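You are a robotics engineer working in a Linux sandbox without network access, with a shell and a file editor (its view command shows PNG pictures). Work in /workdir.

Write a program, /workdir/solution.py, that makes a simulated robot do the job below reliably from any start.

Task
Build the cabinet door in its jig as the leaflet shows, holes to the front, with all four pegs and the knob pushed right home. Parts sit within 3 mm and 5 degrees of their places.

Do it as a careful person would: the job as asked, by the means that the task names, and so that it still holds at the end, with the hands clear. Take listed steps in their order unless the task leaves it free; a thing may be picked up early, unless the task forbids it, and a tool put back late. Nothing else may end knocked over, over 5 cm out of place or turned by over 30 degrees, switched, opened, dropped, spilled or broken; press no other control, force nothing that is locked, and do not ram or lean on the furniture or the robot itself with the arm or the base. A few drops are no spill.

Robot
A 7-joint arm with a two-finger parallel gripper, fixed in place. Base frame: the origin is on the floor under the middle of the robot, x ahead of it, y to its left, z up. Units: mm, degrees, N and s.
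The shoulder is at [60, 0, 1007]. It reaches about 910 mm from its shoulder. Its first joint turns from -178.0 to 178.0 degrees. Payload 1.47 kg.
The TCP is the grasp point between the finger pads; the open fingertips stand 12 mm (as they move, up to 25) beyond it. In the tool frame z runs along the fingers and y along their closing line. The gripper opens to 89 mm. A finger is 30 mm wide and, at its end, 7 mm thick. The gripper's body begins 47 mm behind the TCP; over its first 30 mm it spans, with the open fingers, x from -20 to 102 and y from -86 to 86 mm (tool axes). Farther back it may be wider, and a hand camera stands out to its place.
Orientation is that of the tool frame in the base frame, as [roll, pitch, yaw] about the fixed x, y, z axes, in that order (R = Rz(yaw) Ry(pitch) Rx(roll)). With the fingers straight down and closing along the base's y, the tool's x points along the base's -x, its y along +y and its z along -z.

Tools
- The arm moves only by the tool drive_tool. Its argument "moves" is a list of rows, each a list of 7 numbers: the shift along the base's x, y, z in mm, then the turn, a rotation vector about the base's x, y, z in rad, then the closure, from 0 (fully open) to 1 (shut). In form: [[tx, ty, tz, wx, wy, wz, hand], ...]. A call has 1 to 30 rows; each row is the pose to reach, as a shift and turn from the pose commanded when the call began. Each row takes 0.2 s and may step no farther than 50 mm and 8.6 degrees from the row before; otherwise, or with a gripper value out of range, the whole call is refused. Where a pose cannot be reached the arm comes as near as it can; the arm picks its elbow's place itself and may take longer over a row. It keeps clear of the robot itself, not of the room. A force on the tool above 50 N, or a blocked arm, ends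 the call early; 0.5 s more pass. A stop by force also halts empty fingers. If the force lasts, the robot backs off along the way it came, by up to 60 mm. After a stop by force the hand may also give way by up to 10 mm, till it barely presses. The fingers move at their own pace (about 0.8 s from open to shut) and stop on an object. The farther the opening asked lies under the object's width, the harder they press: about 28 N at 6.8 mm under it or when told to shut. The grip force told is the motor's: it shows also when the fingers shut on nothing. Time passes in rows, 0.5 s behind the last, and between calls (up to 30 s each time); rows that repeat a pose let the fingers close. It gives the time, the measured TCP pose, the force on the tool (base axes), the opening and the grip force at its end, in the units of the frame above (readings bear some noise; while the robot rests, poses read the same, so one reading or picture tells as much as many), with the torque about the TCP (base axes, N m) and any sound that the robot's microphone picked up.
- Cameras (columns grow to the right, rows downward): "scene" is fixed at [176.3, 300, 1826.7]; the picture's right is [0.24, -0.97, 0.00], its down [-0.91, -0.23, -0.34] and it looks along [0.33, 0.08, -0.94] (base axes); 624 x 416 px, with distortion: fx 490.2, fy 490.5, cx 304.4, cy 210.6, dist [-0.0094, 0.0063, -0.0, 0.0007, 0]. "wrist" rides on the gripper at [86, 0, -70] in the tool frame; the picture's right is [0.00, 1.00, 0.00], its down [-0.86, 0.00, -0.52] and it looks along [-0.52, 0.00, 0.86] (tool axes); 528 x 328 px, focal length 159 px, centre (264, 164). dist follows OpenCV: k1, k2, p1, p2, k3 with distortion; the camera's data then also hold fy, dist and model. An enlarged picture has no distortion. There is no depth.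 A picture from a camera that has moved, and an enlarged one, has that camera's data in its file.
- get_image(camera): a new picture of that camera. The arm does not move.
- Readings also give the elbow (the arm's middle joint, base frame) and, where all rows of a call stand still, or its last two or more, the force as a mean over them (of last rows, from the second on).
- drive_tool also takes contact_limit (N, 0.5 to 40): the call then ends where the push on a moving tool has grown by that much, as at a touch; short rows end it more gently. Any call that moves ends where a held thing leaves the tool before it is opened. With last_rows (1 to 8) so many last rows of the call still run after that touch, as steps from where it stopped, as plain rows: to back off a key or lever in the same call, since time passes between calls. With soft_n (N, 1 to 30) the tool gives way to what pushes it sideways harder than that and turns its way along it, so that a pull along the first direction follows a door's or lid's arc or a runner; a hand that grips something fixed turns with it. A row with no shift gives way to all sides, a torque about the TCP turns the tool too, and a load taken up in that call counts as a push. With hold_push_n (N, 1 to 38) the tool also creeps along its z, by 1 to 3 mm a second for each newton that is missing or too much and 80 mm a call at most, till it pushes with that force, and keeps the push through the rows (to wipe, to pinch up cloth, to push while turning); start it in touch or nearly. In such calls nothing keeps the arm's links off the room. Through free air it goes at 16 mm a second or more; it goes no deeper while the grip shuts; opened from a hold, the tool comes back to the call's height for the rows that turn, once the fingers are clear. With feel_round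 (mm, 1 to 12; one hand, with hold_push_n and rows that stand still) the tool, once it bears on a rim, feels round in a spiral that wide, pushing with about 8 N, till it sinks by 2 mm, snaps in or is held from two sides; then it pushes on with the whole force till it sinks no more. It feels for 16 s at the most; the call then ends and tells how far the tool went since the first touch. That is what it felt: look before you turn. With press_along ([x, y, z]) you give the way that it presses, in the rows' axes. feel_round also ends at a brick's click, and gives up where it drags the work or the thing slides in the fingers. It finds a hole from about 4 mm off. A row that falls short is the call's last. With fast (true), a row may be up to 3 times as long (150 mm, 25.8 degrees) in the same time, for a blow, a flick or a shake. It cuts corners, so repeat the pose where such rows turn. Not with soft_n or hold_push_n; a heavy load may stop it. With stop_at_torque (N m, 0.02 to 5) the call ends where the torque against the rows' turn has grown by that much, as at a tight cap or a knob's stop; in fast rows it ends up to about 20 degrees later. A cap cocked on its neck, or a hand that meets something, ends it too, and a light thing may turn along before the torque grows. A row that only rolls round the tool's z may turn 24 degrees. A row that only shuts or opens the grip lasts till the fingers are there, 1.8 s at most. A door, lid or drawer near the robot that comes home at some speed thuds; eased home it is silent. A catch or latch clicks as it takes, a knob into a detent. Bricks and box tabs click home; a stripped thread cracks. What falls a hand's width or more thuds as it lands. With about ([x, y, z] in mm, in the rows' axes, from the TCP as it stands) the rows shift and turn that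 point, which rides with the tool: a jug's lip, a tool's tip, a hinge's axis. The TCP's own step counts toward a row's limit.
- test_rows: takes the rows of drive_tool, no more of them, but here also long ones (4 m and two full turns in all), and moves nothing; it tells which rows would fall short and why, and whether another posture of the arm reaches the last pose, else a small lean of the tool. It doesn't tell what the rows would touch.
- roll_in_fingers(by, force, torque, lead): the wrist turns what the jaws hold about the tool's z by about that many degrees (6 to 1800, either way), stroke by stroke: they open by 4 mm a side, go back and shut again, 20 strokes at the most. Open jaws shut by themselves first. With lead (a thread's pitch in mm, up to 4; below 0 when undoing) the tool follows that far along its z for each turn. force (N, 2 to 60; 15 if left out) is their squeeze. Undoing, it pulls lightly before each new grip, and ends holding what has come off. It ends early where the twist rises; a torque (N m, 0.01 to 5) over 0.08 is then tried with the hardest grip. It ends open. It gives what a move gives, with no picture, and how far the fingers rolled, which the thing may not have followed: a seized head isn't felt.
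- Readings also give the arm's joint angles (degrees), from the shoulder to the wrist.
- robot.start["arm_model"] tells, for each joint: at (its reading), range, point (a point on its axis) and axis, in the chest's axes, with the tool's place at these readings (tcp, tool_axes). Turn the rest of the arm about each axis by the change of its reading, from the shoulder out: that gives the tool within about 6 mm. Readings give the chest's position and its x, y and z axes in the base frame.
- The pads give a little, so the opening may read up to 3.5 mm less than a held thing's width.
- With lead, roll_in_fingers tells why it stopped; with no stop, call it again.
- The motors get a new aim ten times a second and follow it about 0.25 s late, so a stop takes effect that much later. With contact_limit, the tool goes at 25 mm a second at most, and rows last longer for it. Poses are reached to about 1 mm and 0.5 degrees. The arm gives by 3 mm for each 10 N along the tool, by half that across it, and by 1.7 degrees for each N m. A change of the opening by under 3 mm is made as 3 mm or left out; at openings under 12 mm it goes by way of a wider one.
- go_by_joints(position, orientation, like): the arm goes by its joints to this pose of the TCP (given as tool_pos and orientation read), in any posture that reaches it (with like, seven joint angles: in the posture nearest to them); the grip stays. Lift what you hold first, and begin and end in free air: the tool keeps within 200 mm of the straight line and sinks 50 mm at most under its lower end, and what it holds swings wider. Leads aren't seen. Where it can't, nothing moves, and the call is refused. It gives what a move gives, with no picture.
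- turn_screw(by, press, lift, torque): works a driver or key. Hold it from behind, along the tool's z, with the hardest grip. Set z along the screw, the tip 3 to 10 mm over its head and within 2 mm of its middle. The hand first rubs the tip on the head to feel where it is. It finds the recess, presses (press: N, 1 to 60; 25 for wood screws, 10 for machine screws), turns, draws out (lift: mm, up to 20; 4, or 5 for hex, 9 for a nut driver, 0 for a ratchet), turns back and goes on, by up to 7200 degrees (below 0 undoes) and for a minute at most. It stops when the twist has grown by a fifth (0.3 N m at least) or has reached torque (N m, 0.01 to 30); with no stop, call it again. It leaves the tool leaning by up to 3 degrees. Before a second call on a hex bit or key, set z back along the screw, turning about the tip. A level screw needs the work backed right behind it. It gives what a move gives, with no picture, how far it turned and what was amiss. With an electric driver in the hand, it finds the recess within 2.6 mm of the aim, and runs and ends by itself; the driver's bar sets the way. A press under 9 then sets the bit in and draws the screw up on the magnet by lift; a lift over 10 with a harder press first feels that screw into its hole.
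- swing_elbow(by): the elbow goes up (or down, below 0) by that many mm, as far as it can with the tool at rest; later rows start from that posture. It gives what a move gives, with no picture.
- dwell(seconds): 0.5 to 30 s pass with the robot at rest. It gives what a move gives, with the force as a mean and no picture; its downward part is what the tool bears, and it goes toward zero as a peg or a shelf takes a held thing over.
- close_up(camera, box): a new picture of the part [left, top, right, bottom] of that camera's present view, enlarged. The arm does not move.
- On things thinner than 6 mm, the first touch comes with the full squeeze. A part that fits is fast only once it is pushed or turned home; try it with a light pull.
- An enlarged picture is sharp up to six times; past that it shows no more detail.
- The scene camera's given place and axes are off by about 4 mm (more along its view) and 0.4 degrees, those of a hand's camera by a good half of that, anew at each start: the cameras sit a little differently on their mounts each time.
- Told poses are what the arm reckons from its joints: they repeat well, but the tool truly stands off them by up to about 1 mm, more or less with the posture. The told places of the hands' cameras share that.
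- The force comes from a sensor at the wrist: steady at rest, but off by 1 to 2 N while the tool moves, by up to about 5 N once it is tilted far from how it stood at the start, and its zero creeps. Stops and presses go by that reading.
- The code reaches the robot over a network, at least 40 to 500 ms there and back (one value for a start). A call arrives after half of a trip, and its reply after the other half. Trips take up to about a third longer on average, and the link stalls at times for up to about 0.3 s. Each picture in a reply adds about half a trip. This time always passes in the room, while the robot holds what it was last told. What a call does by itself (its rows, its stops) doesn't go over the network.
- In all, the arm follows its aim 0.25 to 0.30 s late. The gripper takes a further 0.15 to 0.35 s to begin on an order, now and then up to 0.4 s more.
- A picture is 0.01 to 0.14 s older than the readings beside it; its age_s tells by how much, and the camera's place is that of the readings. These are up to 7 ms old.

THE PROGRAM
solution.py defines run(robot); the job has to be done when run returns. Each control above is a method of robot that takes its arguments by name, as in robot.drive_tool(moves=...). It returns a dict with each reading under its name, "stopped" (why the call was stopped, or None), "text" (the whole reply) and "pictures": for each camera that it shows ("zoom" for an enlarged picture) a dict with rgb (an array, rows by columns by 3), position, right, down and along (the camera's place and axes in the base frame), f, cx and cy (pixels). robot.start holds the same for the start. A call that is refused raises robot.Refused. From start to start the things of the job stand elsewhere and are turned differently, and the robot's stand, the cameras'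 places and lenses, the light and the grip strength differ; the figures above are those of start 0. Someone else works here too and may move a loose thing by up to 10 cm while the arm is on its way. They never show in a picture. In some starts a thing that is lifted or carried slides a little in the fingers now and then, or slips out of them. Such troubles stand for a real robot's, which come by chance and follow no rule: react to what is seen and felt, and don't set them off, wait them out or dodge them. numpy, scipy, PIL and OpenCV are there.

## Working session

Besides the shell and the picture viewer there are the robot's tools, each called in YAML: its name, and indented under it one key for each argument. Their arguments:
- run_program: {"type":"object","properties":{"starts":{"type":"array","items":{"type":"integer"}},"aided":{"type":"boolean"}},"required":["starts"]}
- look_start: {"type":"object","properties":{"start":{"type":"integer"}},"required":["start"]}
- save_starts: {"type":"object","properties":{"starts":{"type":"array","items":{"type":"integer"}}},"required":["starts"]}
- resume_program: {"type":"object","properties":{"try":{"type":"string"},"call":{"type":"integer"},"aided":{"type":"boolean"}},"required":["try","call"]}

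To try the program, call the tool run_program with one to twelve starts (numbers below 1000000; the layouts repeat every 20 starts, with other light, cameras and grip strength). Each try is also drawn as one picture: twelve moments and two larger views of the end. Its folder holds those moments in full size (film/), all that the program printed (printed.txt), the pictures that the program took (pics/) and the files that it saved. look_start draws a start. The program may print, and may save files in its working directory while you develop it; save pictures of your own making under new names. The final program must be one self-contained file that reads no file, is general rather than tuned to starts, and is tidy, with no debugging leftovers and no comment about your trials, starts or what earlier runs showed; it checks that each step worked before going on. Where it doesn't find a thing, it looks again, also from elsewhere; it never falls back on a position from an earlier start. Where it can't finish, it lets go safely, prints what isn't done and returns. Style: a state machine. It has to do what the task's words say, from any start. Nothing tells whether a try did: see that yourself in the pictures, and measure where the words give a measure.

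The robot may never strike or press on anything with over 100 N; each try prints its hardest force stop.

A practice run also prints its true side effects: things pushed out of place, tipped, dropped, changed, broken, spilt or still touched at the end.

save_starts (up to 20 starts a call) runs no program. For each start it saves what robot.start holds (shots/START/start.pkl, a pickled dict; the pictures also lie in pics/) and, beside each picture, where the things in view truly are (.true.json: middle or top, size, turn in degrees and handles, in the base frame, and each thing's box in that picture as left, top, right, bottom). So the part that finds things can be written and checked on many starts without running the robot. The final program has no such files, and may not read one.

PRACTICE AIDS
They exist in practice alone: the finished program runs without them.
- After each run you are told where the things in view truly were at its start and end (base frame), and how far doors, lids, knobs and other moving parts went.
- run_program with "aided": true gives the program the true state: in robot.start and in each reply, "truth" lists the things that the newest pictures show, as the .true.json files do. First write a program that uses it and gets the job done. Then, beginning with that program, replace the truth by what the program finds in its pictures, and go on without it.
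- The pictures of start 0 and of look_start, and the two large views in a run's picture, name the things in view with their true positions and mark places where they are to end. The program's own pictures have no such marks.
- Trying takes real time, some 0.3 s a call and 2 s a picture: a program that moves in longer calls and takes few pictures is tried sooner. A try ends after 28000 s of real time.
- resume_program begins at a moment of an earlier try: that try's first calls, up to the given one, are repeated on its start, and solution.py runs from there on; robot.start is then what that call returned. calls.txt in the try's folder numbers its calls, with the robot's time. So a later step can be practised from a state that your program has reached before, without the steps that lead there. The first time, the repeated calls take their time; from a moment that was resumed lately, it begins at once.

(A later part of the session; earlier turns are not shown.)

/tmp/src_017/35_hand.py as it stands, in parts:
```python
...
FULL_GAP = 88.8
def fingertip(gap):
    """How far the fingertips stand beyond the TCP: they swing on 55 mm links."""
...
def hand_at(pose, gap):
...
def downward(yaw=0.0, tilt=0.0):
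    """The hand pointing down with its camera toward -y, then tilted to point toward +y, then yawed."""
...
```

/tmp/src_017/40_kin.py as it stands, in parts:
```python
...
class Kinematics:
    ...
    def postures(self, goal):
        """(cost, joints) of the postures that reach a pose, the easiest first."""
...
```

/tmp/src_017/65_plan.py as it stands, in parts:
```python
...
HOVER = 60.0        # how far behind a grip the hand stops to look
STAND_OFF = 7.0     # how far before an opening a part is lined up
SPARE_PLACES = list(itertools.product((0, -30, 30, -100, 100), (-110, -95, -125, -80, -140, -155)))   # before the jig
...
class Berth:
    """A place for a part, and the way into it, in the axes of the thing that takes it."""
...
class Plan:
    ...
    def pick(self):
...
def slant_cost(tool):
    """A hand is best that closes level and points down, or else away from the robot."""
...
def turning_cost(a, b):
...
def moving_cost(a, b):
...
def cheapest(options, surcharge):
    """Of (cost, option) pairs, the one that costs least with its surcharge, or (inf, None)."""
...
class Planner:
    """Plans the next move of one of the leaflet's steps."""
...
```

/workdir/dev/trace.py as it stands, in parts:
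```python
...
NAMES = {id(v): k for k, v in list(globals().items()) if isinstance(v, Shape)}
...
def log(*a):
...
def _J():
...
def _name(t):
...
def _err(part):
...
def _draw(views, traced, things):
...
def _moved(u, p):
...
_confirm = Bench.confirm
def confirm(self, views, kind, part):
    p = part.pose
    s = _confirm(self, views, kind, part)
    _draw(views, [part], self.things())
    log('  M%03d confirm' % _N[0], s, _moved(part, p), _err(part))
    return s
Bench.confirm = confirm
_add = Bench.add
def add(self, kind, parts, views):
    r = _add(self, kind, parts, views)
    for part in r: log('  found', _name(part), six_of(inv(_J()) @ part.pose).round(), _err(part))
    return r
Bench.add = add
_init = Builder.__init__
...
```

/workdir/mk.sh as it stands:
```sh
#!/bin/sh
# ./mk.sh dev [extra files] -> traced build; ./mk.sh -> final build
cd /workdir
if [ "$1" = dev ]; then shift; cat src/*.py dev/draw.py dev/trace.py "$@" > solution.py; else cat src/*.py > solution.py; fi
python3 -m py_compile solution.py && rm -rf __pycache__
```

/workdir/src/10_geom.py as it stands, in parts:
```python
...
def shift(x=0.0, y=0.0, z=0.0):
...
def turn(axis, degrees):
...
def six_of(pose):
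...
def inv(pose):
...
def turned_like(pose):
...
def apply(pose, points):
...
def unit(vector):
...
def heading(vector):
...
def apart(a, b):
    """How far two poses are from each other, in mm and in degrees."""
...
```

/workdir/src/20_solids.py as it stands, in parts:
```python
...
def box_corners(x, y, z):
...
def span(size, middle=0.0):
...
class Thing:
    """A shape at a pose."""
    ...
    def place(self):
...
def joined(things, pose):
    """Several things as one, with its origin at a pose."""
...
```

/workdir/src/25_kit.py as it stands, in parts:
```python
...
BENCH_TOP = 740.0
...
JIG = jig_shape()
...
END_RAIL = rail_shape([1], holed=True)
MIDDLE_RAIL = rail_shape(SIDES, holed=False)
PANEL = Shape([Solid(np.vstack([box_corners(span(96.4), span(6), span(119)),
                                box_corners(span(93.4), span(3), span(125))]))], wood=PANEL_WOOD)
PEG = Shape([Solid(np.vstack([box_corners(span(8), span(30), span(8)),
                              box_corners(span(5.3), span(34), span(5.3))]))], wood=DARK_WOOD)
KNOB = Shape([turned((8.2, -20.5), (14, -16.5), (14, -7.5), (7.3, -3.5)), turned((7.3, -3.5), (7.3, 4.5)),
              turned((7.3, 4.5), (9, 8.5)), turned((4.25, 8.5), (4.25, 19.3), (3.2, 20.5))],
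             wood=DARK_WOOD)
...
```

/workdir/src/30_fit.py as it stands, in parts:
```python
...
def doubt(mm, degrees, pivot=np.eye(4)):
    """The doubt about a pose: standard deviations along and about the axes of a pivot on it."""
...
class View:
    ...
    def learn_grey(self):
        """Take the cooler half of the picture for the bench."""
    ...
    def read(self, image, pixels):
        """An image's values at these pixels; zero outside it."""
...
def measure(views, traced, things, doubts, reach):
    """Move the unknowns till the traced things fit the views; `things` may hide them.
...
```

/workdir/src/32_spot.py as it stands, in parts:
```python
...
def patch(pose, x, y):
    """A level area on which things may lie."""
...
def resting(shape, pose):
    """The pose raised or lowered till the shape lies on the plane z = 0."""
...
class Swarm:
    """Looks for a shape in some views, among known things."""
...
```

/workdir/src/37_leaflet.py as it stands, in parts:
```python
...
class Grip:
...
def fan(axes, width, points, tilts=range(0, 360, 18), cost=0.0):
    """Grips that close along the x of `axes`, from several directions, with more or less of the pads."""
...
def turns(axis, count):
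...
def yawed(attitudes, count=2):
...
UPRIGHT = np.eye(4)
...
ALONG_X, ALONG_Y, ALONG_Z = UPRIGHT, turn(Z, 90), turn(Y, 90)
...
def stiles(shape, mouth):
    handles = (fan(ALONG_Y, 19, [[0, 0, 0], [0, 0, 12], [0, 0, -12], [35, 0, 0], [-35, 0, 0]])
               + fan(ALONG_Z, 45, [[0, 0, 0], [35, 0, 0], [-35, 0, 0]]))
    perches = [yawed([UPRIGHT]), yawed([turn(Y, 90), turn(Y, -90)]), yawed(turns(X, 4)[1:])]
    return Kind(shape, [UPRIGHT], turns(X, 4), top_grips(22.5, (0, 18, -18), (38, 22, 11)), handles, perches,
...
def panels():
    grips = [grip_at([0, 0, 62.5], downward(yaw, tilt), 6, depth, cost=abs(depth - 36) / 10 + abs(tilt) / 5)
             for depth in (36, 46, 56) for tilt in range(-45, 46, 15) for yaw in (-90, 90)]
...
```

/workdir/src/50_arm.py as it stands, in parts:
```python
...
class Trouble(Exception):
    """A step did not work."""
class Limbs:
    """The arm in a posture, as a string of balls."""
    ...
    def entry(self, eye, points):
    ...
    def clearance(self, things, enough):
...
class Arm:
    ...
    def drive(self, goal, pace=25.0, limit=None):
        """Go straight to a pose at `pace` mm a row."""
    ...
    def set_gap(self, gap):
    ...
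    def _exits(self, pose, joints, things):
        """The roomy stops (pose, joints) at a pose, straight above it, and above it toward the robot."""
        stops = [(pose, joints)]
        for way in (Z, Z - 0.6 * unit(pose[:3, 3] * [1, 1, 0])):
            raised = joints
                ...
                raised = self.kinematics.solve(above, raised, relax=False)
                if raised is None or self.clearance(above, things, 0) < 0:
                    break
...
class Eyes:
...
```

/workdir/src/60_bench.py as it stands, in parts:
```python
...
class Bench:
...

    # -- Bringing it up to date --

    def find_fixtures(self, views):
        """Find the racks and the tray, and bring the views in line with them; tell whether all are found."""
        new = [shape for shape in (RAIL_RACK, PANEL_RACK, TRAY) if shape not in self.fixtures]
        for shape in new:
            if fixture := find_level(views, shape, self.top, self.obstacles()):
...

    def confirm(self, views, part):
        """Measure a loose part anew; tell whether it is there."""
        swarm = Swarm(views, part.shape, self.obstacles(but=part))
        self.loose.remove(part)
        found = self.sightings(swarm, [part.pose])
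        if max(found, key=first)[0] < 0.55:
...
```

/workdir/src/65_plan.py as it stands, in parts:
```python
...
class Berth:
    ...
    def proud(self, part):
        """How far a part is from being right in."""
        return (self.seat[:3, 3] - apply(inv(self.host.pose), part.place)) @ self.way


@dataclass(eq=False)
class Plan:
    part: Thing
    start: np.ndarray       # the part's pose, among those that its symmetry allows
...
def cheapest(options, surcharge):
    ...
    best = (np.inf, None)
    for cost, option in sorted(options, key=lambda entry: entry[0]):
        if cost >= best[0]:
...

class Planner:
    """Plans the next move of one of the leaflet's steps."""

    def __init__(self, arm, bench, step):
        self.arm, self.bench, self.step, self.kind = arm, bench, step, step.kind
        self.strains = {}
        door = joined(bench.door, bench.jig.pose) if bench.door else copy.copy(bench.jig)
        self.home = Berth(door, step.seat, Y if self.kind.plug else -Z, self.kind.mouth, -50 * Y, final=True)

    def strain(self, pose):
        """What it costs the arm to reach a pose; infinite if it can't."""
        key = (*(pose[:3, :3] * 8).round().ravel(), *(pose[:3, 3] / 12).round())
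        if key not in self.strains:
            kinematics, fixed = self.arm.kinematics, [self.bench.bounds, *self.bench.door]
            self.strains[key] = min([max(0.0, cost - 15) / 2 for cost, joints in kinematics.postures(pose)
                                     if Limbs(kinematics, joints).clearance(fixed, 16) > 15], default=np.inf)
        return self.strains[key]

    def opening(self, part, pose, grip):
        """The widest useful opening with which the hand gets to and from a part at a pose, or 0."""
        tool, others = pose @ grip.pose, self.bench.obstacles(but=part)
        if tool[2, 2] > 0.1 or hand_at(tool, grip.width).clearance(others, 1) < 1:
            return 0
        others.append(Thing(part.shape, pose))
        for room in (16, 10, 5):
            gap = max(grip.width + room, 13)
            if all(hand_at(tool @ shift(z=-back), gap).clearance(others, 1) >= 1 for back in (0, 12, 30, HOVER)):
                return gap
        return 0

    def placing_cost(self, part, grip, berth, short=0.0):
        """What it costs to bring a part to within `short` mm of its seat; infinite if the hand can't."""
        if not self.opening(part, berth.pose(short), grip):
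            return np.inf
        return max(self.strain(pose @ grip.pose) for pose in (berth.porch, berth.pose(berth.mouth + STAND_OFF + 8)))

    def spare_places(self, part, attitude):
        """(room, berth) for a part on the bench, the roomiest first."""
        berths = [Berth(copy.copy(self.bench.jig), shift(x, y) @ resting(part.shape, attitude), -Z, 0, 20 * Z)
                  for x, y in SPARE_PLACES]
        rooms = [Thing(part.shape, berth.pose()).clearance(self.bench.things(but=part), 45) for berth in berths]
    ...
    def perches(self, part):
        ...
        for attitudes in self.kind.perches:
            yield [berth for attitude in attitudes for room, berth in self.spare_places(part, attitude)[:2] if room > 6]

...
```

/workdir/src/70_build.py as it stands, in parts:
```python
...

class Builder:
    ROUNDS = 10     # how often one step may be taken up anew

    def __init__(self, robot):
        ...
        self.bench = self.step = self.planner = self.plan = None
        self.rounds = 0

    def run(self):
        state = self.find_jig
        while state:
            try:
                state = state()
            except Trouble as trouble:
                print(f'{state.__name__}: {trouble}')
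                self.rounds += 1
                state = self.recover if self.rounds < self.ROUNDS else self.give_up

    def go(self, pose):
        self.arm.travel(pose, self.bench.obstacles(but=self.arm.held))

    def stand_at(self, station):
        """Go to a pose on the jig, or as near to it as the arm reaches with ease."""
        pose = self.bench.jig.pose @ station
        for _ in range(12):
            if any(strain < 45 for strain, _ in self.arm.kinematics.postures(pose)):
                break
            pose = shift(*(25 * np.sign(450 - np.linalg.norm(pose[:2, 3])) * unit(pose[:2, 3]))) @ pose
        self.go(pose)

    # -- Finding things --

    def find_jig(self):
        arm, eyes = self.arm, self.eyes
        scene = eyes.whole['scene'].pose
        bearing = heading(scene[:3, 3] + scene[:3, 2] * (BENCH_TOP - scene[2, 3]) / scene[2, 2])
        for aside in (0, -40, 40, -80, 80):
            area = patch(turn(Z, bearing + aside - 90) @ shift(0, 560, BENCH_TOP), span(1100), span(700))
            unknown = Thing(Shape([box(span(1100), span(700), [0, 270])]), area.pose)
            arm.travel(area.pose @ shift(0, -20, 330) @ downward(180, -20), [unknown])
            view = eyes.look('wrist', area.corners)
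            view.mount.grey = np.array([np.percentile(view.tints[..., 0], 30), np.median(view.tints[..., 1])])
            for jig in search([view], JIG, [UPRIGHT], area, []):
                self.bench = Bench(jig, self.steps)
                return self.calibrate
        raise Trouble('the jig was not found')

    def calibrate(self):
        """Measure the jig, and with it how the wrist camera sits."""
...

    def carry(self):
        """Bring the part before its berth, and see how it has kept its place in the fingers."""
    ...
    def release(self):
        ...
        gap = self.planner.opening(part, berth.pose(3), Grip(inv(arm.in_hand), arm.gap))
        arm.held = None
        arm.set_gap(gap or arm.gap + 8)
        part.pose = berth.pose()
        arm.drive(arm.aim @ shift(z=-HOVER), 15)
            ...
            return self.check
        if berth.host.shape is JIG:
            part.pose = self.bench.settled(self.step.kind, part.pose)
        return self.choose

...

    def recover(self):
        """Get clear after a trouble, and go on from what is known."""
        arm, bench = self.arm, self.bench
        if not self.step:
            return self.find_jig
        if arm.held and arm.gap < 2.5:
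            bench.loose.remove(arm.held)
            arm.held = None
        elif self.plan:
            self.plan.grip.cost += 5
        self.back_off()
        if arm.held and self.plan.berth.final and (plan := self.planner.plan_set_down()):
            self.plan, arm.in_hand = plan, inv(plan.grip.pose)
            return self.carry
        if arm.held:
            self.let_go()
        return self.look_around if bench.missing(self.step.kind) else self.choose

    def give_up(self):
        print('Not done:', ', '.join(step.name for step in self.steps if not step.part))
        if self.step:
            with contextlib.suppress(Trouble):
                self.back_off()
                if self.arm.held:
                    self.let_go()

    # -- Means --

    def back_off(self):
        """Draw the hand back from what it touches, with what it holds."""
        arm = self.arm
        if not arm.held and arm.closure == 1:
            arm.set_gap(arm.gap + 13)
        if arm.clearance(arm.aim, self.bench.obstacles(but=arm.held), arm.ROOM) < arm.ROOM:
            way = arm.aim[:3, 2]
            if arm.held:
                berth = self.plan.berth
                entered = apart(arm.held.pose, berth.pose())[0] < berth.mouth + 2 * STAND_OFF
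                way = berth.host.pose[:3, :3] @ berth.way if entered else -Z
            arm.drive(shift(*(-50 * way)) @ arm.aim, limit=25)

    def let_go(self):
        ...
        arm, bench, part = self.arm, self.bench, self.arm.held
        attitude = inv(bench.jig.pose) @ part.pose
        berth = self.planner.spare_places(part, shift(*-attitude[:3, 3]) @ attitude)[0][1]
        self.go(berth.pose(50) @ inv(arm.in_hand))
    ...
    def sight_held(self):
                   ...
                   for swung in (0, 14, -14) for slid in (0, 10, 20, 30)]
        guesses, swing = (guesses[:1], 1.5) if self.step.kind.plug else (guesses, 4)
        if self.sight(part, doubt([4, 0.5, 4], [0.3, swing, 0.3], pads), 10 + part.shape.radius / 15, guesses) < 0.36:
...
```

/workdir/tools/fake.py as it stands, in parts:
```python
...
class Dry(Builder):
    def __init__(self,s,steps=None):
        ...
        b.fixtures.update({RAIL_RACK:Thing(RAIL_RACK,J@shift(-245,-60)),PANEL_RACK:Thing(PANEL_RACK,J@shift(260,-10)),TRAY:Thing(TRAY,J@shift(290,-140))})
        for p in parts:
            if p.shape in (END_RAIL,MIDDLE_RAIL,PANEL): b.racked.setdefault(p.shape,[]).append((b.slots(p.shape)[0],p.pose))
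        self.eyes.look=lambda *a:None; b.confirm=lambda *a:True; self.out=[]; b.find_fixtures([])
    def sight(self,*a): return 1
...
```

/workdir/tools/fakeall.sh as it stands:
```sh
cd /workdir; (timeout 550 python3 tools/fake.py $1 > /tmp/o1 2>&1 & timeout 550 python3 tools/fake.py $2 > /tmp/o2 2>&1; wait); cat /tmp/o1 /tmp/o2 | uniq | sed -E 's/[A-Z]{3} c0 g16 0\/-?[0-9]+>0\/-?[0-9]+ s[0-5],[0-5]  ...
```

```bash
cd /workdir && cat > /tmp/e.py <<'E'
exec(open('/workdir/tools/ed.py').read())
s=open('/workdir/src/65_plan.py').read()
i=s.index('class Planner:')
s=s[:i]+'''class Planner:
    """Plans the next move of one of the leaflet's steps."""

    def __init__(self, arm, bench, step):
        self.arm, self.bench, self.step = arm, bench, step
        self.strains = {}
        door = joined(bench.door, bench.jig.pose) if bench.door else copy.copy(bench.jig)
        self.home = Berth(door, step.seat, Y if step.kind.plug else -Z, step.kind.mouth, -50 * Y, final=True)

    def strain(self, pose):
        """What it costs the arm to reach a pose; infinite if it can't."""
        key = (*(pose[:3, :3] * 8).round().ravel(), *(pose[:3, 3] / 12).round())
        if key not in self.strains:
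            kinematics, fixed = self.arm.kinematics, [self.bench.bounds, *self.bench.door]
            self.strains[key] = min([max(0.0, cost - 15) / 2 for cost, joints in kinematics.postures(pose)
                                     if Limbs(kinematics, joints).clearance(fixed, 16) > 15], default=np.inf)
        return self.strains[key]

    def opening(self, part, pose, grip):
        """The widest useful opening with which the hand gets to and from a part at a pose, or 0."""
        tool, others = pose @ grip.pose, self.bench.obstacles(but=part)
        if tool[2, 2] > 0.1 or hand_at(tool, grip.width).clearance(others, 1) < 1:
            return 0
        others.append(Thing(part.shape, pose))
        for room in (16, 10, 5):
            gap = max(grip.width + room, 13)
            if all(hand_at(tool @ shift(z=-back), gap).clearance(others, 1) >= 1 for back in (0, 12, 30, HOVER)):
                return gap
        return 0

    def barred(self, part, poses):
        """Whether another loose part is in a part's way at one of these poses."""
        others = [other for other in self.bench.loose if other is not part]
        return any(Thing(part.shape, pose).clearance(others, 0) < -2.5 for pose in poses)

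    def placing_cost(self, part, grip, berth, short=0.0):
        """What it costs to bring a part to within `short` mm of its seat; infinite if the hand can't."""
        if not self.opening(part, berth.pose(short), grip):
            return np.inf
        return max(self.strain(pose @ grip.pose) for pose in (berth.porch, berth.pose(berth.mouth + STAND_OFF + 8)))

    def spare_places(self, part, attitude):
        """(room, berth) for a part on the bench, the roomiest first."""
        berths = [Berth(copy.copy(self.bench.jig), shift(x, y) @ resting(part.shape, attitude), -Z, 0, 20 * Z)
                  for x, y in SPARE_PLACES]
        rooms = [Thing(part.shape, berth.pose()).clearance(self.bench.things(but=part), 45) for berth in berths]
        return sorted(zip(rooms, berths), key=lambda entry: -entry[0])

    def _on_bench(self, part, attitudes):
        return [berth for attitude in attitudes for room, berth in self.spare_places(part, attitude)[:2] if room > 6]

    def perches(self, part):
        """Groups of berths where a part can be set down for a new grip, the best first."""
        rack, seats = self.bench.slots(part.shape)
        others = [thing for thing in self.bench.things(but=part) if thing is not rack]
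        yield [Berth(copy.copy(rack), seat @ yaw, -Z, 0 if part.shape is PEG else 28, 20 * Z)
               for seat in seats for yaw in turns(Z, 2)
               if part.shape is not KNOB and Thing(part.shape, rack.pose @ seat).clearance(others, 5) >= 5]
        for attitudes in self.bench.kinds[part.shape].perches:
            yield self._on_bench(part, attitudes)

    def _best(self, parts, grips, berths, useful=lambda berth: True):
        """The cheapest plan that takes one of the parts to one of the useful berths, or None."""
        useful = functools.lru_cache(maxsize=None)(useful)

        def berth_cost(part, grip, berth):
            cost = self.placing_cost(part, grip, berth)
            return cost if cost < np.inf and useful(berth) else np.inf

        @functools.lru_cache(maxsize=None)
        def placing(part, grip):
            return cheapest([(slant_cost(berth.pose() @ grip.pose), berth) for berth in berths],
                            lambda berth: berth_cost(part, grip, berth))

        def surcharge(plan):
            plan.gap = self.opening(plan.part, plan.start, plan.grip)
            if not plan.gap:
                return np.inf
            cost, plan.berth = placing(plan.part, plan.grip)
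            if plan.berth:
                cost += turning_cost(plan.start, plan.berth.pose()) + 2 * (plan.grip.width + 16 - plan.gap)
                cost += max(self.strain(plan.hover), self.strain(plan.pick))
            return cost

        parts = [part for part in parts if not self.barred(part, [shift(z=z) @ part.pose for z in range(6, 70, 4)])]
        grips = [grip for grip in grips if any(berth.seat[2] @ grip.pose[:, 2] < 0.1 for berth in berths)]
        plans = [Plan(part, part.pose @ symmetry, grip)
                 for part in parts for symmetry in self.bench.kinds[part.shape].symmetries for grip in grips]
        options = [(plan.grip.cost + slant_cost(plan.pick) + moving_cost(self.arm.pose, plan.pick), plan)
                   for plan in plans if plan.pick[2, 2] < 0.1]
        return cheapest(options, surcharge)[1]

    def _homeward(self, parts, groups):
        """A plan to the door, else to a perch from which one leads on, among so many groups; or None."""
        way_in = [self.home.pose(out) for out in np.arange(0, self.home.mouth + 2 * STAND_OFF, 4)]
        plan = self._best([part for part in parts if not self.barred(part, way_in)], self.step.kind.grips, [self.home])
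        for part in parts:
            for rank, berths in zip(range(0 if plan else groups), self.perches(part)):
                if plan := self._via(part, berths, [part], rank):
                    break
        return plan

    def _via(self, part, berths, wanted, groups):
        """A plan that takes a part to one of the berths, such that a wanted part can then be brought home."""
        def leads_on(berth):
            pose, part.pose = part.pose, berth.pose()
            plan = self._homeward(wanted, groups)
            part.pose = pose
            return plan is not None

        return self._best([part], self.bench.kinds[part.shape].handles, berths, leads_on)

    def plan(self):
        """Bring a part of the step's kind nearer to the door, or else move a part that is in its way."""
        parts = self.bench.stock(self.step.kind)
        if plan := self._homeward(parts, 4):
            return plan
        seated = Thing(self.step.kind.shape, self.home.pose())
        for other in self.bench.loose:
            if other.clearance([seated] + [part for part in parts if part is not other], 25) < 25:
                for berths in self.perches(other):
                    if plan := self._via(other, berths, parts, 3):
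                        return plan
        raise Trouble(f'there is no way to grip the {self.step.name}')

    def plan_set_down(self):
        """The plan that puts the part in the hand where it can be gripped anew, or None."""
        arm = self.arm
        grips = [Grip(symmetry @ inv(arm.in_hand), arm.gap) for symmetry in self.bench.kinds[arm.held.shape].symmetries]
        for berths in self.perches(arm.held):
            options = [(slant_cost(berth.pose() @ grip.pose), Plan(arm.held, arm.pose @ inv(grip.pose), grip, berth))
                       for grip in grips for berth in berths]
            if plan := cheapest(options, lambda plan: self.placing_cost(plan.part, plan.grip, plan.berth, 4))[1]:
                return plan
        return None


'''
s=s.replace('''    def _on_bench(self, part, attitudes):
        return [berth for attitude in attitudes for room, berth in self.spare_places(part, attitude)[:2] if room > 6]

''','').replace('''            yield self._on_bench(part, attitudes)''','''            yield [berth for attitude in attitudes for room, berth in self.spare_places(part, attitude)[:2] if room > 6]''')
s=s.replace('for cost, option in sorted(options, key=lambda entry: entry[0]):','for cost, option in sorted(options, key=first):')
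open('/workdir/src/65_plan.py','w').write(s)

sub('src/37_leaflet.py','''    handles = (fan(ALONG_Y, 19, [[0, 0, 0], [0, 0, 12], [0, 0, -12], [35, 0, 0], [-35, 0, 0]])
               + fan(ALONG_Z, 45, [[0, 0, 0], [35, 0, 0], [-35, 0, 0]]))
    perches = [yawed([UPRIGHT]), yawed([turn(Y, 90), turn(Y, -90)]), yawed(turns(X, 4)[1:])]''','''    along = [[x, 0, 0] for x in (0, 35, -35, 65, -65)]
    handles = (fan(ALONG_Y, 19, along) + fan(ALONG_Y, 19, [[0, 0, z] for z in (12, -12, 20.5, -20.5)])
               + fan(ALONG_Z, 45, along))
    perches = [yawed([UPRIGHT]), yawed([turn(Y, 90), turn(Y, -90)], 4), yawed(turns(X, 4)[1:])]''')
sub('src/37_leaflet.py','cost=abs(depth - 36) / 10','cost=abs(depth - 46) / 10')
sub('src/50_arm.py','''        stops = [(pose, joints)]
''','''        stops, least = [(pose, joints)], self.clearance(pose, things, 0.5) - 0.5
''')
sub('src/50_arm.py','if raised is None or self.clearance(above, things, 0) < 0:','if raised is None or self.clearance(above, things, 0) < least:')

s=open('/workdir/src/70_build.py').read()
i=s.index('    def run(self):'); j=s.index('    def carry(self):')
s=s[:i]+'''    def run(self):
        state = self.find_jig
        while state:
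            try:
                state = state()
            except Trouble as trouble:
                print(f'{state.__name__}: {trouble}')
                self.rounds += 1
                state = self.recover if self.rounds < self.ROUNDS else self.give_up

    # -- Finding things --

    def find_jig(self):
        """Look for the jig where the scene camera looks, then beside that."""
        scene, self.bench = self.eyes.whole['scene'].pose, None
        bearing = heading(scene[:3, 3] + scene[:3, 2] * (BENCH_TOP - scene[2, 3]) / scene[2, 2])
        aside = (0, -40, 40, -80, 80)[self.rounds % 5]
        area = patch(turn(Z, bearing + aside - 90) @ shift(0, 560, BENCH_TOP), span(1100), span(700))
        self.arm.travel(area.pose @ shift(0, -20, 330) @ downward(180, -20), [Thing(area.shape, shift(z=270) @ area.pose)])
        view = self.eyes.look('wrist', apply(area.pose, box_corners(span(1100), span(700), [0])))
        view.learn_grey()
        if not (jig := find_level([view], JIG, area, [])):
            raise Trouble('the jig was not found')
        jig.pose = shift(*jig.place[:2], BENCH_TOP) @ turn(Z, heading(jig.pose[:3, 0]))
        self.bench = Bench(jig, self.steps)
        return self.calibrate

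    def calibrate(self):
        """Measure the jig, and with it how the wrist camera sits."""
        jig, views = self.bench.jig, []
        for station in CLOSE_STATIONS:
            self.stand_at(station)
            views += [self.look_over('wrist', span(170, x), [-40, 45], [0, 80]) for x in (-85, 85)]
        doubts = {jig: doubt([3, 3, 0.7], [0, 0, 0.6]), views[0].mount: doubt([2, 2, 3], 0.3)}
        if measure(views, [jig], [], doubts, 10).support < 0.4:
            raise Trouble('the jig could not be measured')
        self.bench = Bench(jig, self.steps)
        return self.choose

    def look_around(self):
        """Look over the bench from several sides, and from others if that was in vain."""
        bench, views = self.bench, []
        for station, middles in TOURS[self.searches % len(TOURS)]:
            self.stand_at(shift(self.searches // 2 * 70) @ station)
            self.arm.set_gap(FULL_GAP)
            here = [self.look_over('wrist', span(360, x), [-215, 100]) for x in middles]
            if not views and not self.searches:
                here[0].learn_grey()
            mount = copy.copy(here[0].mount)    # the arm errs a little, in each posture in its own way
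            for view in here:
                view.mount = mount
            views += here
        self.searches += 1
        if not bench.find_fixtures(views):
            raise Trouble('the racks were not found')
        above = [self.look_over('scene', span(360, x), [-215, 100]) for x in (-170, 150)]
        above[0].learn_grey()
        measure(above, bench.things(), bench.things(), {above[0].mount: doubt([3, 3, 6], 0.35)}, 22)
        bench.take_stock(views + above)
        return self.choose

    # -- One step of the leaflet --

    def choose(self):
        step = next((step for step in self.steps if not step.part), None)
        if not step:
            return self.inspect
        if step is not self.step:
            self.step, self.rounds, self.searches = step, 0, 0
        self.rounds += 1
        self.planner, self.plan = Planner(self.arm, self.bench, step), None
        if self.rounds >= self.ROUNDS:
            return self.give_up
        if self.bench.stock(step.kind):
            return self.approach
        return self.look_around if self.searches < self.SEARCHES else self.give_up

    def approach(self):
        """Hover before a part and make sure of where it lies."""
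        self.plan = self.planner.plan()
        for _ in range(4):
            part = self.plan.part
            self.go(self.plan.hover)
            if not self.bench.confirm([self.eyes.look('wrist', part.corners, 12)], part):
                return self.look_around
            self.plan = self.planner.plan()
            distance, angle = apart(self.arm.aim, self.plan.hover)
            if self.plan.part is part and distance < 25 and angle < 16:
                return self.grasp
        raise Trouble(f'the {self.step.name} could not be measured')

    def grasp(self):
        arm, plan = self.arm, self.plan
        arm.set_gap(plan.gap)
        arm.drive(plan.hover)
        touched = not arm.drive(plan.pick, limit=8)
        if touched and apart(arm.aim, plan.pick)[0] > 4:
            raise Trouble('the fingers met something')
        if not touched and hand_at(shift(z=-3) @ plan.pick, plan.gap).clearance(self.bench.obstacles(plan.part), 0) < 0:
            touched = not arm.drive(shift(z=-6) @ plan.pick, pace=1, limit=4)   # feel for what the part lies on
            if not touched:
                arm.drive(plan.pick)
        if touched:
            arm.drive(shift(z=0.7 + fingertip(plan.grip.width) - fingertip(plan.gap)) @ arm.aim)
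        arm.set_gap(0)
        if not -3.8 < arm.gap - plan.grip.width < 2.5:
            raise Trouble(f'the fingers did not close on the {self.step.name} as they should')
        arm.held, arm.in_hand = plan.part, inv(arm.aim) @ plan.start
        if not arm.drive(shift(z=35) @ arm.aim, limit=38):
            arm.held = None
            raise Trouble(f'the {self.step.name} does not come up')
        return self.carry

'''+s[j:]
s=s.replace('''class Builder:
    ROUNDS = 10     # how often one step may be taken up anew
''','''# The hand's poses on the jig for measuring it; and for looking over the bench, with the x of each picture's middle.
CLOSE_STATIONS = [shift(120, -50, 170) @ downward(180, -25), shift(0, -20, 150) @ downward(180),
                  shift(-60, 0, 170) @ downward(-90)]
TOURS = [[(shift(40, -120, 310) @ downward(180, -25), (60, -230, 350)),
          (shift(0, 20, 320) @ downward(180), (-150, 150)),
          (shift(-120, -230, 255) @ downward(-50, 20), (-230, 60)),
          (shift(300, -230, 255) @ downward(50, 20), (0, 320))],
         [(shift(-330, -60, 280) @ downward(90), (-330, -100)),
          (shift(-100, 60, 320) @ downward(-120), (-200, 100)),
          (shift(200, 40, 320) @ downward(150), (100, 400)),
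          (shift(60, -150, 290) @ downward(90), (-60, 200)),
          (shift(440, -130, 270) @ downward(120), (250, 500))]]


class Builder:
    ROUNDS = 20     # how often one step may be taken up anew
    SEARCHES = 5    # how often the bench is searched for one step
''').replace('        self.rounds = 0\n','        self.rounds = self.searches = 0\n')
s=s.replace('''        if berth.host.shape is JIG:
            part.pose = self.bench.settled(self.step.kind, part.pose)
        return self.choose''','''        self.bench.let_settle(part)
        return self.choose''')
s=s.replace('''        arm.held = None
        part.pose = bench.settled(self.step.kind, part.pose)
''','''        arm.held = None
        bench.let_settle(part)
''')
s=s.replace('''        attitude = inv(bench.jig.pose) @ part.pose
        berth = self.planner.spare_places(part, shift(*-attitude[:3, 3]) @ attitude)[0][1]''','''        berth = self.planner.spare_places(part, turned_like(inv(bench.jig.pose) @ part.pose))[0][1]''')
i=s.index('    def recover(self):'); j=s.index('    def back_off(self):')
s=s[:i]+'''    def recover(self):
        """Get clear after a trouble, and go on from what is then seen."""
        arm, plan = self.arm, self.plan
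        if not self.step:
            return self.find_jig
        if arm.held and arm.gap < 2.5:
            arm.held = None
            if plan.berth.final and plan.berth.holds(plan.part):
                self.back_off()
                return self.check
        elif plan:
            plan.grip.cost += 5
        self.back_off()
        if arm.held and plan.berth.final and (plan := self.planner.plan_set_down()):
            self.plan, arm.in_hand = plan, inv(plan.grip.pose)
            return self.carry
        if arm.held:
            self.let_go()
        return self.look_around

    def give_up(self):
        print('Not done:', ', '.join(step.name for step in self.steps if not step.part))
        if self.step:
            with contextlib.suppress(Trouble):
                self.back_off()
                if self.arm.held:
                    self.let_go()
                self.stand_at(TOURS[0][0][0])

    # -- Means --

    def go(self, pose):
        self.arm.travel(pose, self.bench.obstacles(but=self.arm.held))

    def stand_at(self, station):
        """Go to a pose on the jig, or as near to it as the arm reaches with ease and the things leave room."""
        pose = self.bench.jig.pose @ station
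        for _ in range(12):
            if hand_at(pose, FULL_GAP).clearance(self.bench.obstacles(), 20) < 20:
                pose = shift(z=20) @ pose
            elif not any(strain < 45 for strain, _ in self.arm.kinematics.postures(pose)):
                pose = shift(*(25 * np.sign(450 - np.linalg.norm(pose[:2, 3])) * unit(pose[:2, 3]))) @ pose
            else:
                break
        self.go(pose)

    def look_over(self, camera, x, y, z=(0,)):
        return self.eyes.look(camera, apply(self.bench.jig.pose, box_corners(x, y, z)))

'''+s[j:]
s=s.replace("(guesses[:1], 1.5) if self.step.kind.plug else","(guesses[:1], 1.5) if self.bench.kinds[part.shape].plug else")
open('/workdir/src/70_build.py','w').write(s)
sub('src/65_plan.py','''        return (self.seat[:3, 3] - apply(inv(self.host.pose), part.place)) @ self.way
''','''        return (self.seat[:3, 3] - apply(inv(self.host.pose), part.place)) @ self.way

    def holds(self, part, slack=0.0):
        """Whether a part is in the mouth, or within `slack` mm of it."""
        return apart(part.pose, self.pose())[0] < self.mouth + slack
''')
sub('src/70_build.py','''                berth = self.plan.berth
                entered = apart(arm.held.pose, berth.pose())[0] < berth.mouth + 2 * STAND_OFF
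                way = berth.host.pose[:3, :3] @ berth.way if entered else -Z''','''                berth = self.plan.berth
                way = berth.host.pose[:3, :3] @ berth.way if berth.holds(arm.held, 2 * STAND_OFF) else -Z''')
sub('src/60_bench.py','''    # -- Bringing it up to date --
''','''    # -- Bringing it up to date --

    def let_settle(self, part):
        pose = self.settled(part)
        part.pose = part.pose if pose is None else pose
''')
sub('dev/trace.py','''def confirm(self, views, kind, part):
    p = part.pose
    s = _confirm(self, views, kind, part)
    _draw(views, [part], self.things())
    log('  M%03d confirm' % _N[0], s, _moved(part, p), _err(part))''','''def confirm(self, views, part):
    p = part.pose; del _RATED[:]
    s = _confirm(self, views, part)
    _draw(views, [part], self.things())
    log('  M%03d confirm' % _N[0], s, ' '.join(_RATED), _moved(part, p), _err(part))''')
sub('dev/trace.py','''_add = Bench.add
def add(self, kind, parts, views):
    r = _add(self, kind, parts, views)
    for part in r: log('  found', _name(part), six_of(inv(_J()) @ part.pose).round(), _err(part))
    return r
Bench.add = add''','''_RATED = []
_examine = Swarm.examine
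def examine(self, pose, level):
    r, t = _examine(self, pose, level); t.r = r; _RATED.append('%.0f%s' % (100 * r, '' if level else '/')); return r, t
Swarm.examine = examine
_take = Bench.take_stock
def take_stock(self, views):
    old = self.loose[:]
    _take(self, views)
    _draw([views[k] for k in (0, -3, -5, -2)], self.things(), self.things())
    log('  M%03d stock' % _N[0], len(self.loose), 'mounts', [six_of(m.pose).round(1) for m in _B[0].eyes.mounts.values()], 'MISSING %s' % [NAMES[id(k.shape)] for k in self.kinds.values() if self.missing(k)] if len(self.loose) + len(self.door) < 12 else '')
    for part in self.loose:
        if part not in old or 'ERR' in _err(part): log('  found' if part not in old else '  kept', _name(part), '%.2f' % part.r, six_of(inv(_J()) @ part.pose).round(), _err(part))
Bench.take_stock = take_stock''')
sub('tools/fake.py','''        for p in parts:
            if p.shape in (END_RAIL,MIDDLE_RAIL,PANEL): b.racked.setdefault(p.shape,[]).append((b.slots(p.shape)[0],p.pose))
''','')
sub('tools/fake.py','; b.find_fixtures([])','')
E
python3 /tmp/e.py; grep -n "def leads_on" -B3 -A8 src/65_plan.py | head -5; sh tools/fakeall.sh "0 2 14" "1 6 17"
```

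```text
181-
182-    def _via(self, part, berths, wanted, groups):
183-        """A plan that takes a part to one of the berths, such that a wanted part can then be brought home."""
184:        def leads_on(berth):
185-            pose, part.pose = part.pose, berth.pose()
0 18s swings 1056 END c15 g16 18/89v>18/89v s0,0 | PAN c4 g16 15/-180^>15/-180^ s0,0 | PAN c4 g16 15/0^>15/0^ s0,0 | KNO c19 g16 45/59^>45/90v s0,1
approach: there is no way to grip the knob
Traceback (most recent call last):
  File "/workdir/tools/fake.py", line 58, in <module>
    t=time.time(); b=Dry(s); b.find_jig=b.choose; b.run()
                                                  ~~~~~^^
  File "/workdir/src/70_build.py", line 34, in run
    state = state()
  File "/workdir/src/70_build.py", line 77, in look_around
    here[0].learn_grey()
    ^^^^^^^^^^^^^^^^^^
AttributeError: 'NoneType' object has no attribute 'learn_grey'
approach: there is no way to grip the knob
Traceback (most recent call last):
  File "/workdir/tools/fake.py", line 58, in <module>
    t=time.time(); b=Dry(s); b.find_jig=b.choose; b.run()
                                                  ~~~~~^^
  File "/workdir/src/70_build.py", line 34, in run
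    state = state()
  File "/workdir/src/70_build.py", line 77, in look_around
    here[0].learn_grey()
    ^^^^^^^^^^^^^^^^^^
AttributeError: 'NoneType' object has no attribute 'learn_grey'
```

```bash
cd /workdir && cat > /tmp/a.py <<'E'
__name__='x'
exec(open('/workdir/tools/fake.py').read())
b=Dry(1); B=b.bench
for s in b.steps[:-1]:
    p=B.stock(s.kind)[0]; B.loose.remove(p); p.pose=B.jig.pose@s.seat; s.part=p
b.choose(); P=b.planner; part=B.loose[0]
groups=list(P.perches(part)); print([len(g) for g in groups])
pl=P._best([part],b.step.kind.handles,groups[1]); print(pl and (pl.berth.seat.round(2)))
for be in groups[1]:
    part.pose=be.pose(); print(be.seat[:3,3].round(),be.seat[:3,1].round(2),P._homeward([part],1) is not None)
E
OMP_NUM_THREADS=1 python3 /tmp/a.py
```

```text
[0, 16]
[[   0.     -0.99    0.16    0.  ]
 [   1.      0.     -0.   -110.  ]
 [   0.      0.16    0.99   16.41]
 [   0.      0.      0.      1.  ]]
[   0. -110.   11.] [ 0.    0.95 -0.3 ] True
[   0. -125.   11.] [ 0.    0.95 -0.3 ] True
[   0. -110.   11.] [-0.95  0.   -0.3 ] True
[   0. -125.   11.] [-0.95  0.   -0.3 ] True
[   0. -110.   11.] [-0.   -0.95 -0.3 ] False
[   0. -125.   11.] [-0.   -0.95 -0.3 ] False
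[   0. -110.   11.] [ 0.95 -0.   -0.3 ] True
[   0. -125.   11.] [ 0.95 -0.   -0.3 ] True
[   0. -110.   16.] [0.   0.99 0.16] False
[   0. -125.   16.] [0.   0.99 0.16] False
[   0. -110.   16.] [-0.99  0.    0.16] False
[   0. -125.   16.] [-0.99  0.    0.16] False
[   0. -110.   16.] [-0.   -0.99  0.16] False
[   0. -125.   16.] [-0.   -0.99  0.16] False
[   0. -110.   16.] [ 0.99 -0.    0.16] False
[   0. -125.   16.] [ 0.99 -0.    0.16] False
```

```bash
cd /workdir && cat > /tmp/e.py <<'E'
exec(open('/workdir/tools/ed.py').read())
sub('src/65_plan.py','''            pose, part.pose = part.pose, berth.pose()
''','''            pose, part.pose = part.pose, berth.pose()
            self.bench.let_settle(part)
''')
E
python3 /tmp/e.py; sh tools/fakeall.sh "2 14" "1 17"; ./mk.sh dev
```

```text
2 28s swings 1059 PAN c3 g16 15/-180^>15/-180^ s0,0 | KNO c20 g16 72/116^>9/0v PERCH s5,0 | KNO c10 g16 0/0>18/90v s0,0
14 16s swings 923 PAN c6 g16 30/0v>30/0v s0,0 | PAN c7 g16 30/0^>30/0^ s0,0 | PEG c15 g16 25/90v>25/90v s0,10 | KNO c20 g5 29/-24>0/90 PERCH s5,0 | KNO c10 g16 0/-90>18/90v s0,0
1 32s swings 1022 KNO c40 g16 18/123v>63/0^ PERCH s0,8 | KNO c10 g16 0/0>18/90v s0,0
17 15s swings 1037 END c15 g16 18/89v>18/89v s0,0 | PAN c4 g16 15/-180^>15/-180^ s0,0 | PAN c4 g16 15/0^>15/0^ s0,0 | KNO c34 g5 12/77v>30/90v s0,1
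```

run_program:
  starts: [18,19,20,22]
  aided: true

```text
start 18: the program ran to its end; ended at 613 s after 369 calls; force stops 0; side effects: none; picture: runs/019_start18/film.png
truly, at the start (base frame, mm): hinge stile middle [369.0, 409.0, 762.0], turned -54.0 degrees; knob stile middle [342.0, 302.0, 762.0], turned -50.0 degrees; end rail middle [177.0, 523.0, 829.0], turned -45.0 degrees; middle rail middle [233.0, 580.0, 829.0], turned -45.0 degrees; end rail middle [290.0, 636.0, 829.0], turned 135.0 degrees; door panel middle [601.0, 233.0, 808.0], turned -45.0 degrees; door panel middle [650.0, 283.0, 808.0], turned -45.0 degrees; square peg middle [491.0, 209.0, 766.0], turned -45.0 degrees; square peg middle [524.0, 177.0, 766.0], turned -41.0 degrees; square peg middle [557.0, 139.0, 766.0], turned -48.0 degrees; square peg middle [576.0, 124.0, 766.0], turned -45.0 degrees; wooden knob middle [671.0, 35.0, 751.0], turned -91.0 degrees
truly, at the end (base frame, mm): hinge stile middle [448.0, 449.0, 802.0], turned -45.0 degrees; knob stile middle [448.0, 450.0, 957.0], turned -45.0 degrees; end rail middle [358.0, 540.0, 880.0], turned -45.0 degrees; middle rail middle [449.0, 449.0, 880.0], turned -45.0 degrees; end rail middle [539.0, 359.0, 880.0], turned 135.0 degrees; door panel middle [403.0, 494.0, 879.0], turned -45.0 degrees; door panel middle [493.0, 404.0, 879.0], turned -45.0 degrees; square peg middle [351.0, 532.0, 810.0], turned -45.0 degrees; square peg middle [531.0, 351.0, 810.0], turned -45.0 degrees; square peg middle [350.0, 532.0, 950.0], turned -45.0 degrees; square peg middle [531.0, 352.0, 950.0], turned -45.0 degrees; wooden knob middle [485.0, 387.0, 961.0], turned 135.0 degrees

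start 19: the program ran to its end; ended at 621 s after 390 calls; force stops 0; side effects: none; picture: runs/019_start19/film.png
truly, at the start (base frame, mm): hinge stile middle [398.0, 295.0, 762.0], turned -41.0 degrees; knob stile middle [308.0, 257.0, 762.0], turned -49.0 degrees; end rail middle [177.0, 453.0, 829.0], turned -45.0 degrees; middle rail middle [233.0, 509.0, 829.0], turned -45.0 degrees; end rail middle [290.0, 566.0, 829.0], turned 135.0 degrees; door panel middle [601.0, 163.0, 808.0], turned -45.0 degrees; door panel middle [650.0, 212.0, 808.0], turned -45.0 degrees; square peg middle [496.0, 138.0, 766.0], turned -46.0 degrees; square peg middle [515.0, 113.0, 766.0], turned -49.0 degrees; square peg middle [550.0, 83.0, 766.0], turned -49.0 degrees; square peg middle [576.0, 53.0, 766.0], turned -45.0 degrees; wooden knob middle [671.0, -24.0, 751.0], turned 121.0 degrees
truly, at the end (base frame, mm): hinge stile middle [448.0, 378.0, 802.0], turned -45.0 degrees; knob stile middle [449.0, 379.0, 957.0], turned -45.0 degrees; end rail middle [358.0, 469.0, 880.0], turned -45.0 degrees; middle rail middle [449.0, 378.0, 880.0], turned -45.0 degrees; end rail middle [539.0, 288.0, 880.0], turned 135.0 degrees; door panel middle [403.0, 423.0, 879.0], turned -45.0 degrees; door panel middle [494.0, 332.0, 879.0], turned -45.0 degrees; square peg middle [532.0, 281.0, 950.0], turned -45.0 degrees; square peg middle [350.0, 461.0, 810.0], turned -45.0 degrees; square peg middle [351.0, 462.0, 950.0], turned -45.0 degrees; square peg middle [531.0, 281.0, 810.0], turned -45.0 degrees; wooden knob middle [485.0, 316.0, 961.0], turned 138.0 degrees

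start 20: the program ran to its end; ended at 1659 s after 930 calls; force stops 0; side effects: none; picture: runs/019_start20/film.png
truly, at the start (base frame, mm): hinge stile middle [404.0, 416.0, 762.0], turned -43.0 degrees; knob stile middle [344.0, 390.0, 762.0], turned -48.0 degrees; end rail middle [212.0, 559.0, 829.0], turned -45.0 degrees; middle rail middle [269.0, 615.0, 829.0], turned -45.0 degrees; end rail middle [325.0, 672.0, 829.0], turned 135.0 degrees; door panel middle [636.0, 269.0, 808.0], turned -45.0 degrees; door panel middle [686.0, 318.0, 808.0], turned -45.0 degrees; square peg middle [527.0, 244.0, 766.0], turned -45.0 degrees; square peg middle [550.0, 215.0, 766.0], turned -43.0 degrees; square peg middle [583.0, 187.0, 766.0], turned -45.0 degrees; square peg middle [607.0, 159.0, 766.0], turned -42.0 degrees; wooden knob middle [649.0, 122.0, 772.0], turned -45.0 degrees
truly, at the end (base frame, mm): hinge stile middle [484.0, 485.0, 802.0], turned -45.0 degrees; knob stile middle [484.0, 485.0, 957.0], turned -45.0 degrees; end rail middle [395.0, 576.0, 880.0], turned -45.0 degrees; middle rail middle [484.0, 485.0, 880.0], turned -45.0 degrees; end rail middle [573.0, 395.0, 880.0], turned 135.0 degrees; door panel middle [440.0, 530.0, 879.0], turned -45.0 degrees; door panel middle [528.0, 441.0, 879.0], turned 135.0 degrees; square peg middle [335.0, 500.0, 744.0], turned -128.0 degrees; square peg middle [387.0, 569.0, 809.0], turned -50.0 degrees; square peg middle [358.0, 521.0, 744.0], turned 115.0 degrees; square peg middle [335.0, 556.0, 744.0], turned 70.0 degrees; wooden knob middle [649.0, 122.0, 772.0], turned -45.0 degrees
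fit: the left panel has slid too far in the fingers
fit: the left panel has slid too far in the fingers
fit: the right panel has slid too far in the fingers
check: the lower left peg is not in its place
check: the lower left peg is not in its place
approach: there is no way to grip the lower left peg
check: the lower left peg is not in its place
fit: the lower left peg has slid too far in the fingers
check: the lower left peg is not in its place
approach: there is no way to grip the lower left peg
check: the lower left peg is not in its place
approach: the lower left peg could not be measured
approach: the lower left peg could not be measured
Not done: lower left peg, lower right peg, upper left peg, upper right peg, knob

start 22: the program ran to its end; ended at 868 s after 499 calls; force stops 0; side effects: none; picture: runs/019_start22/film.png
truly, at the start (base frame, mm): hinge stile middle [379.0, 268.0, 762.0], turned -47.0 degrees; knob stile middle [296.0, 252.0, 762.0], turned -46.0 degrees; end rail middle [141.0, 417.0, 829.0], turned -45.0 degrees; middle rail middle [198.0, 474.0, 829.0], turned -45.0 degrees; end rail middle [254.0, 530.0, 829.0], turned 135.0 degrees; door panel middle [566.0, 127.0, 808.0], turned -45.0 degrees; door panel middle [615.0, 177.0, 808.0], turned -45.0 degrees; square peg middle [462.0, 100.0, 766.0], turned -52.0 degrees; square peg middle [489.0, 69.0, 766.0], turned -40.0 degrees; square peg middle [517.0, 37.0, 766.0], turned -40.0 degrees; square peg middle [541.0, 23.0, 766.0], turned -47.0 degrees; wooden knob middle [614.0, -63.0, 760.0], turned -64.0 degrees
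truly, at the end (base frame, mm): hinge stile middle [413.0, 343.0, 802.0], turned -45.0 degrees; knob stile middle [413.0, 344.0, 957.0], turned -45.0 degrees; end rail middle [323.0, 434.0, 880.0], turned -45.0 degrees; middle rail middle [413.0, 344.0, 880.0], turned -45.0 degrees; end rail middle [503.0, 253.0, 880.0], turned 135.0 degrees; door panel middle [368.0, 388.0, 879.0], turned -45.0 degrees; door panel middle [457.0, 299.0, 879.0], turned -45.0 degrees; square peg middle [496.0, 246.0, 950.0], turned -45.0 degrees; square peg middle [496.0, 245.0, 810.0], turned -45.0 degrees; square peg middle [315.0, 426.0, 810.0], turned -44.0 degrees; square peg middle [315.0, 426.0, 950.0], turned -44.0 degrees; wooden knob middle [450.0, 281.0, 961.0], turned -45.0 degrees
check: the knob is not in its place
Not done: knob
```

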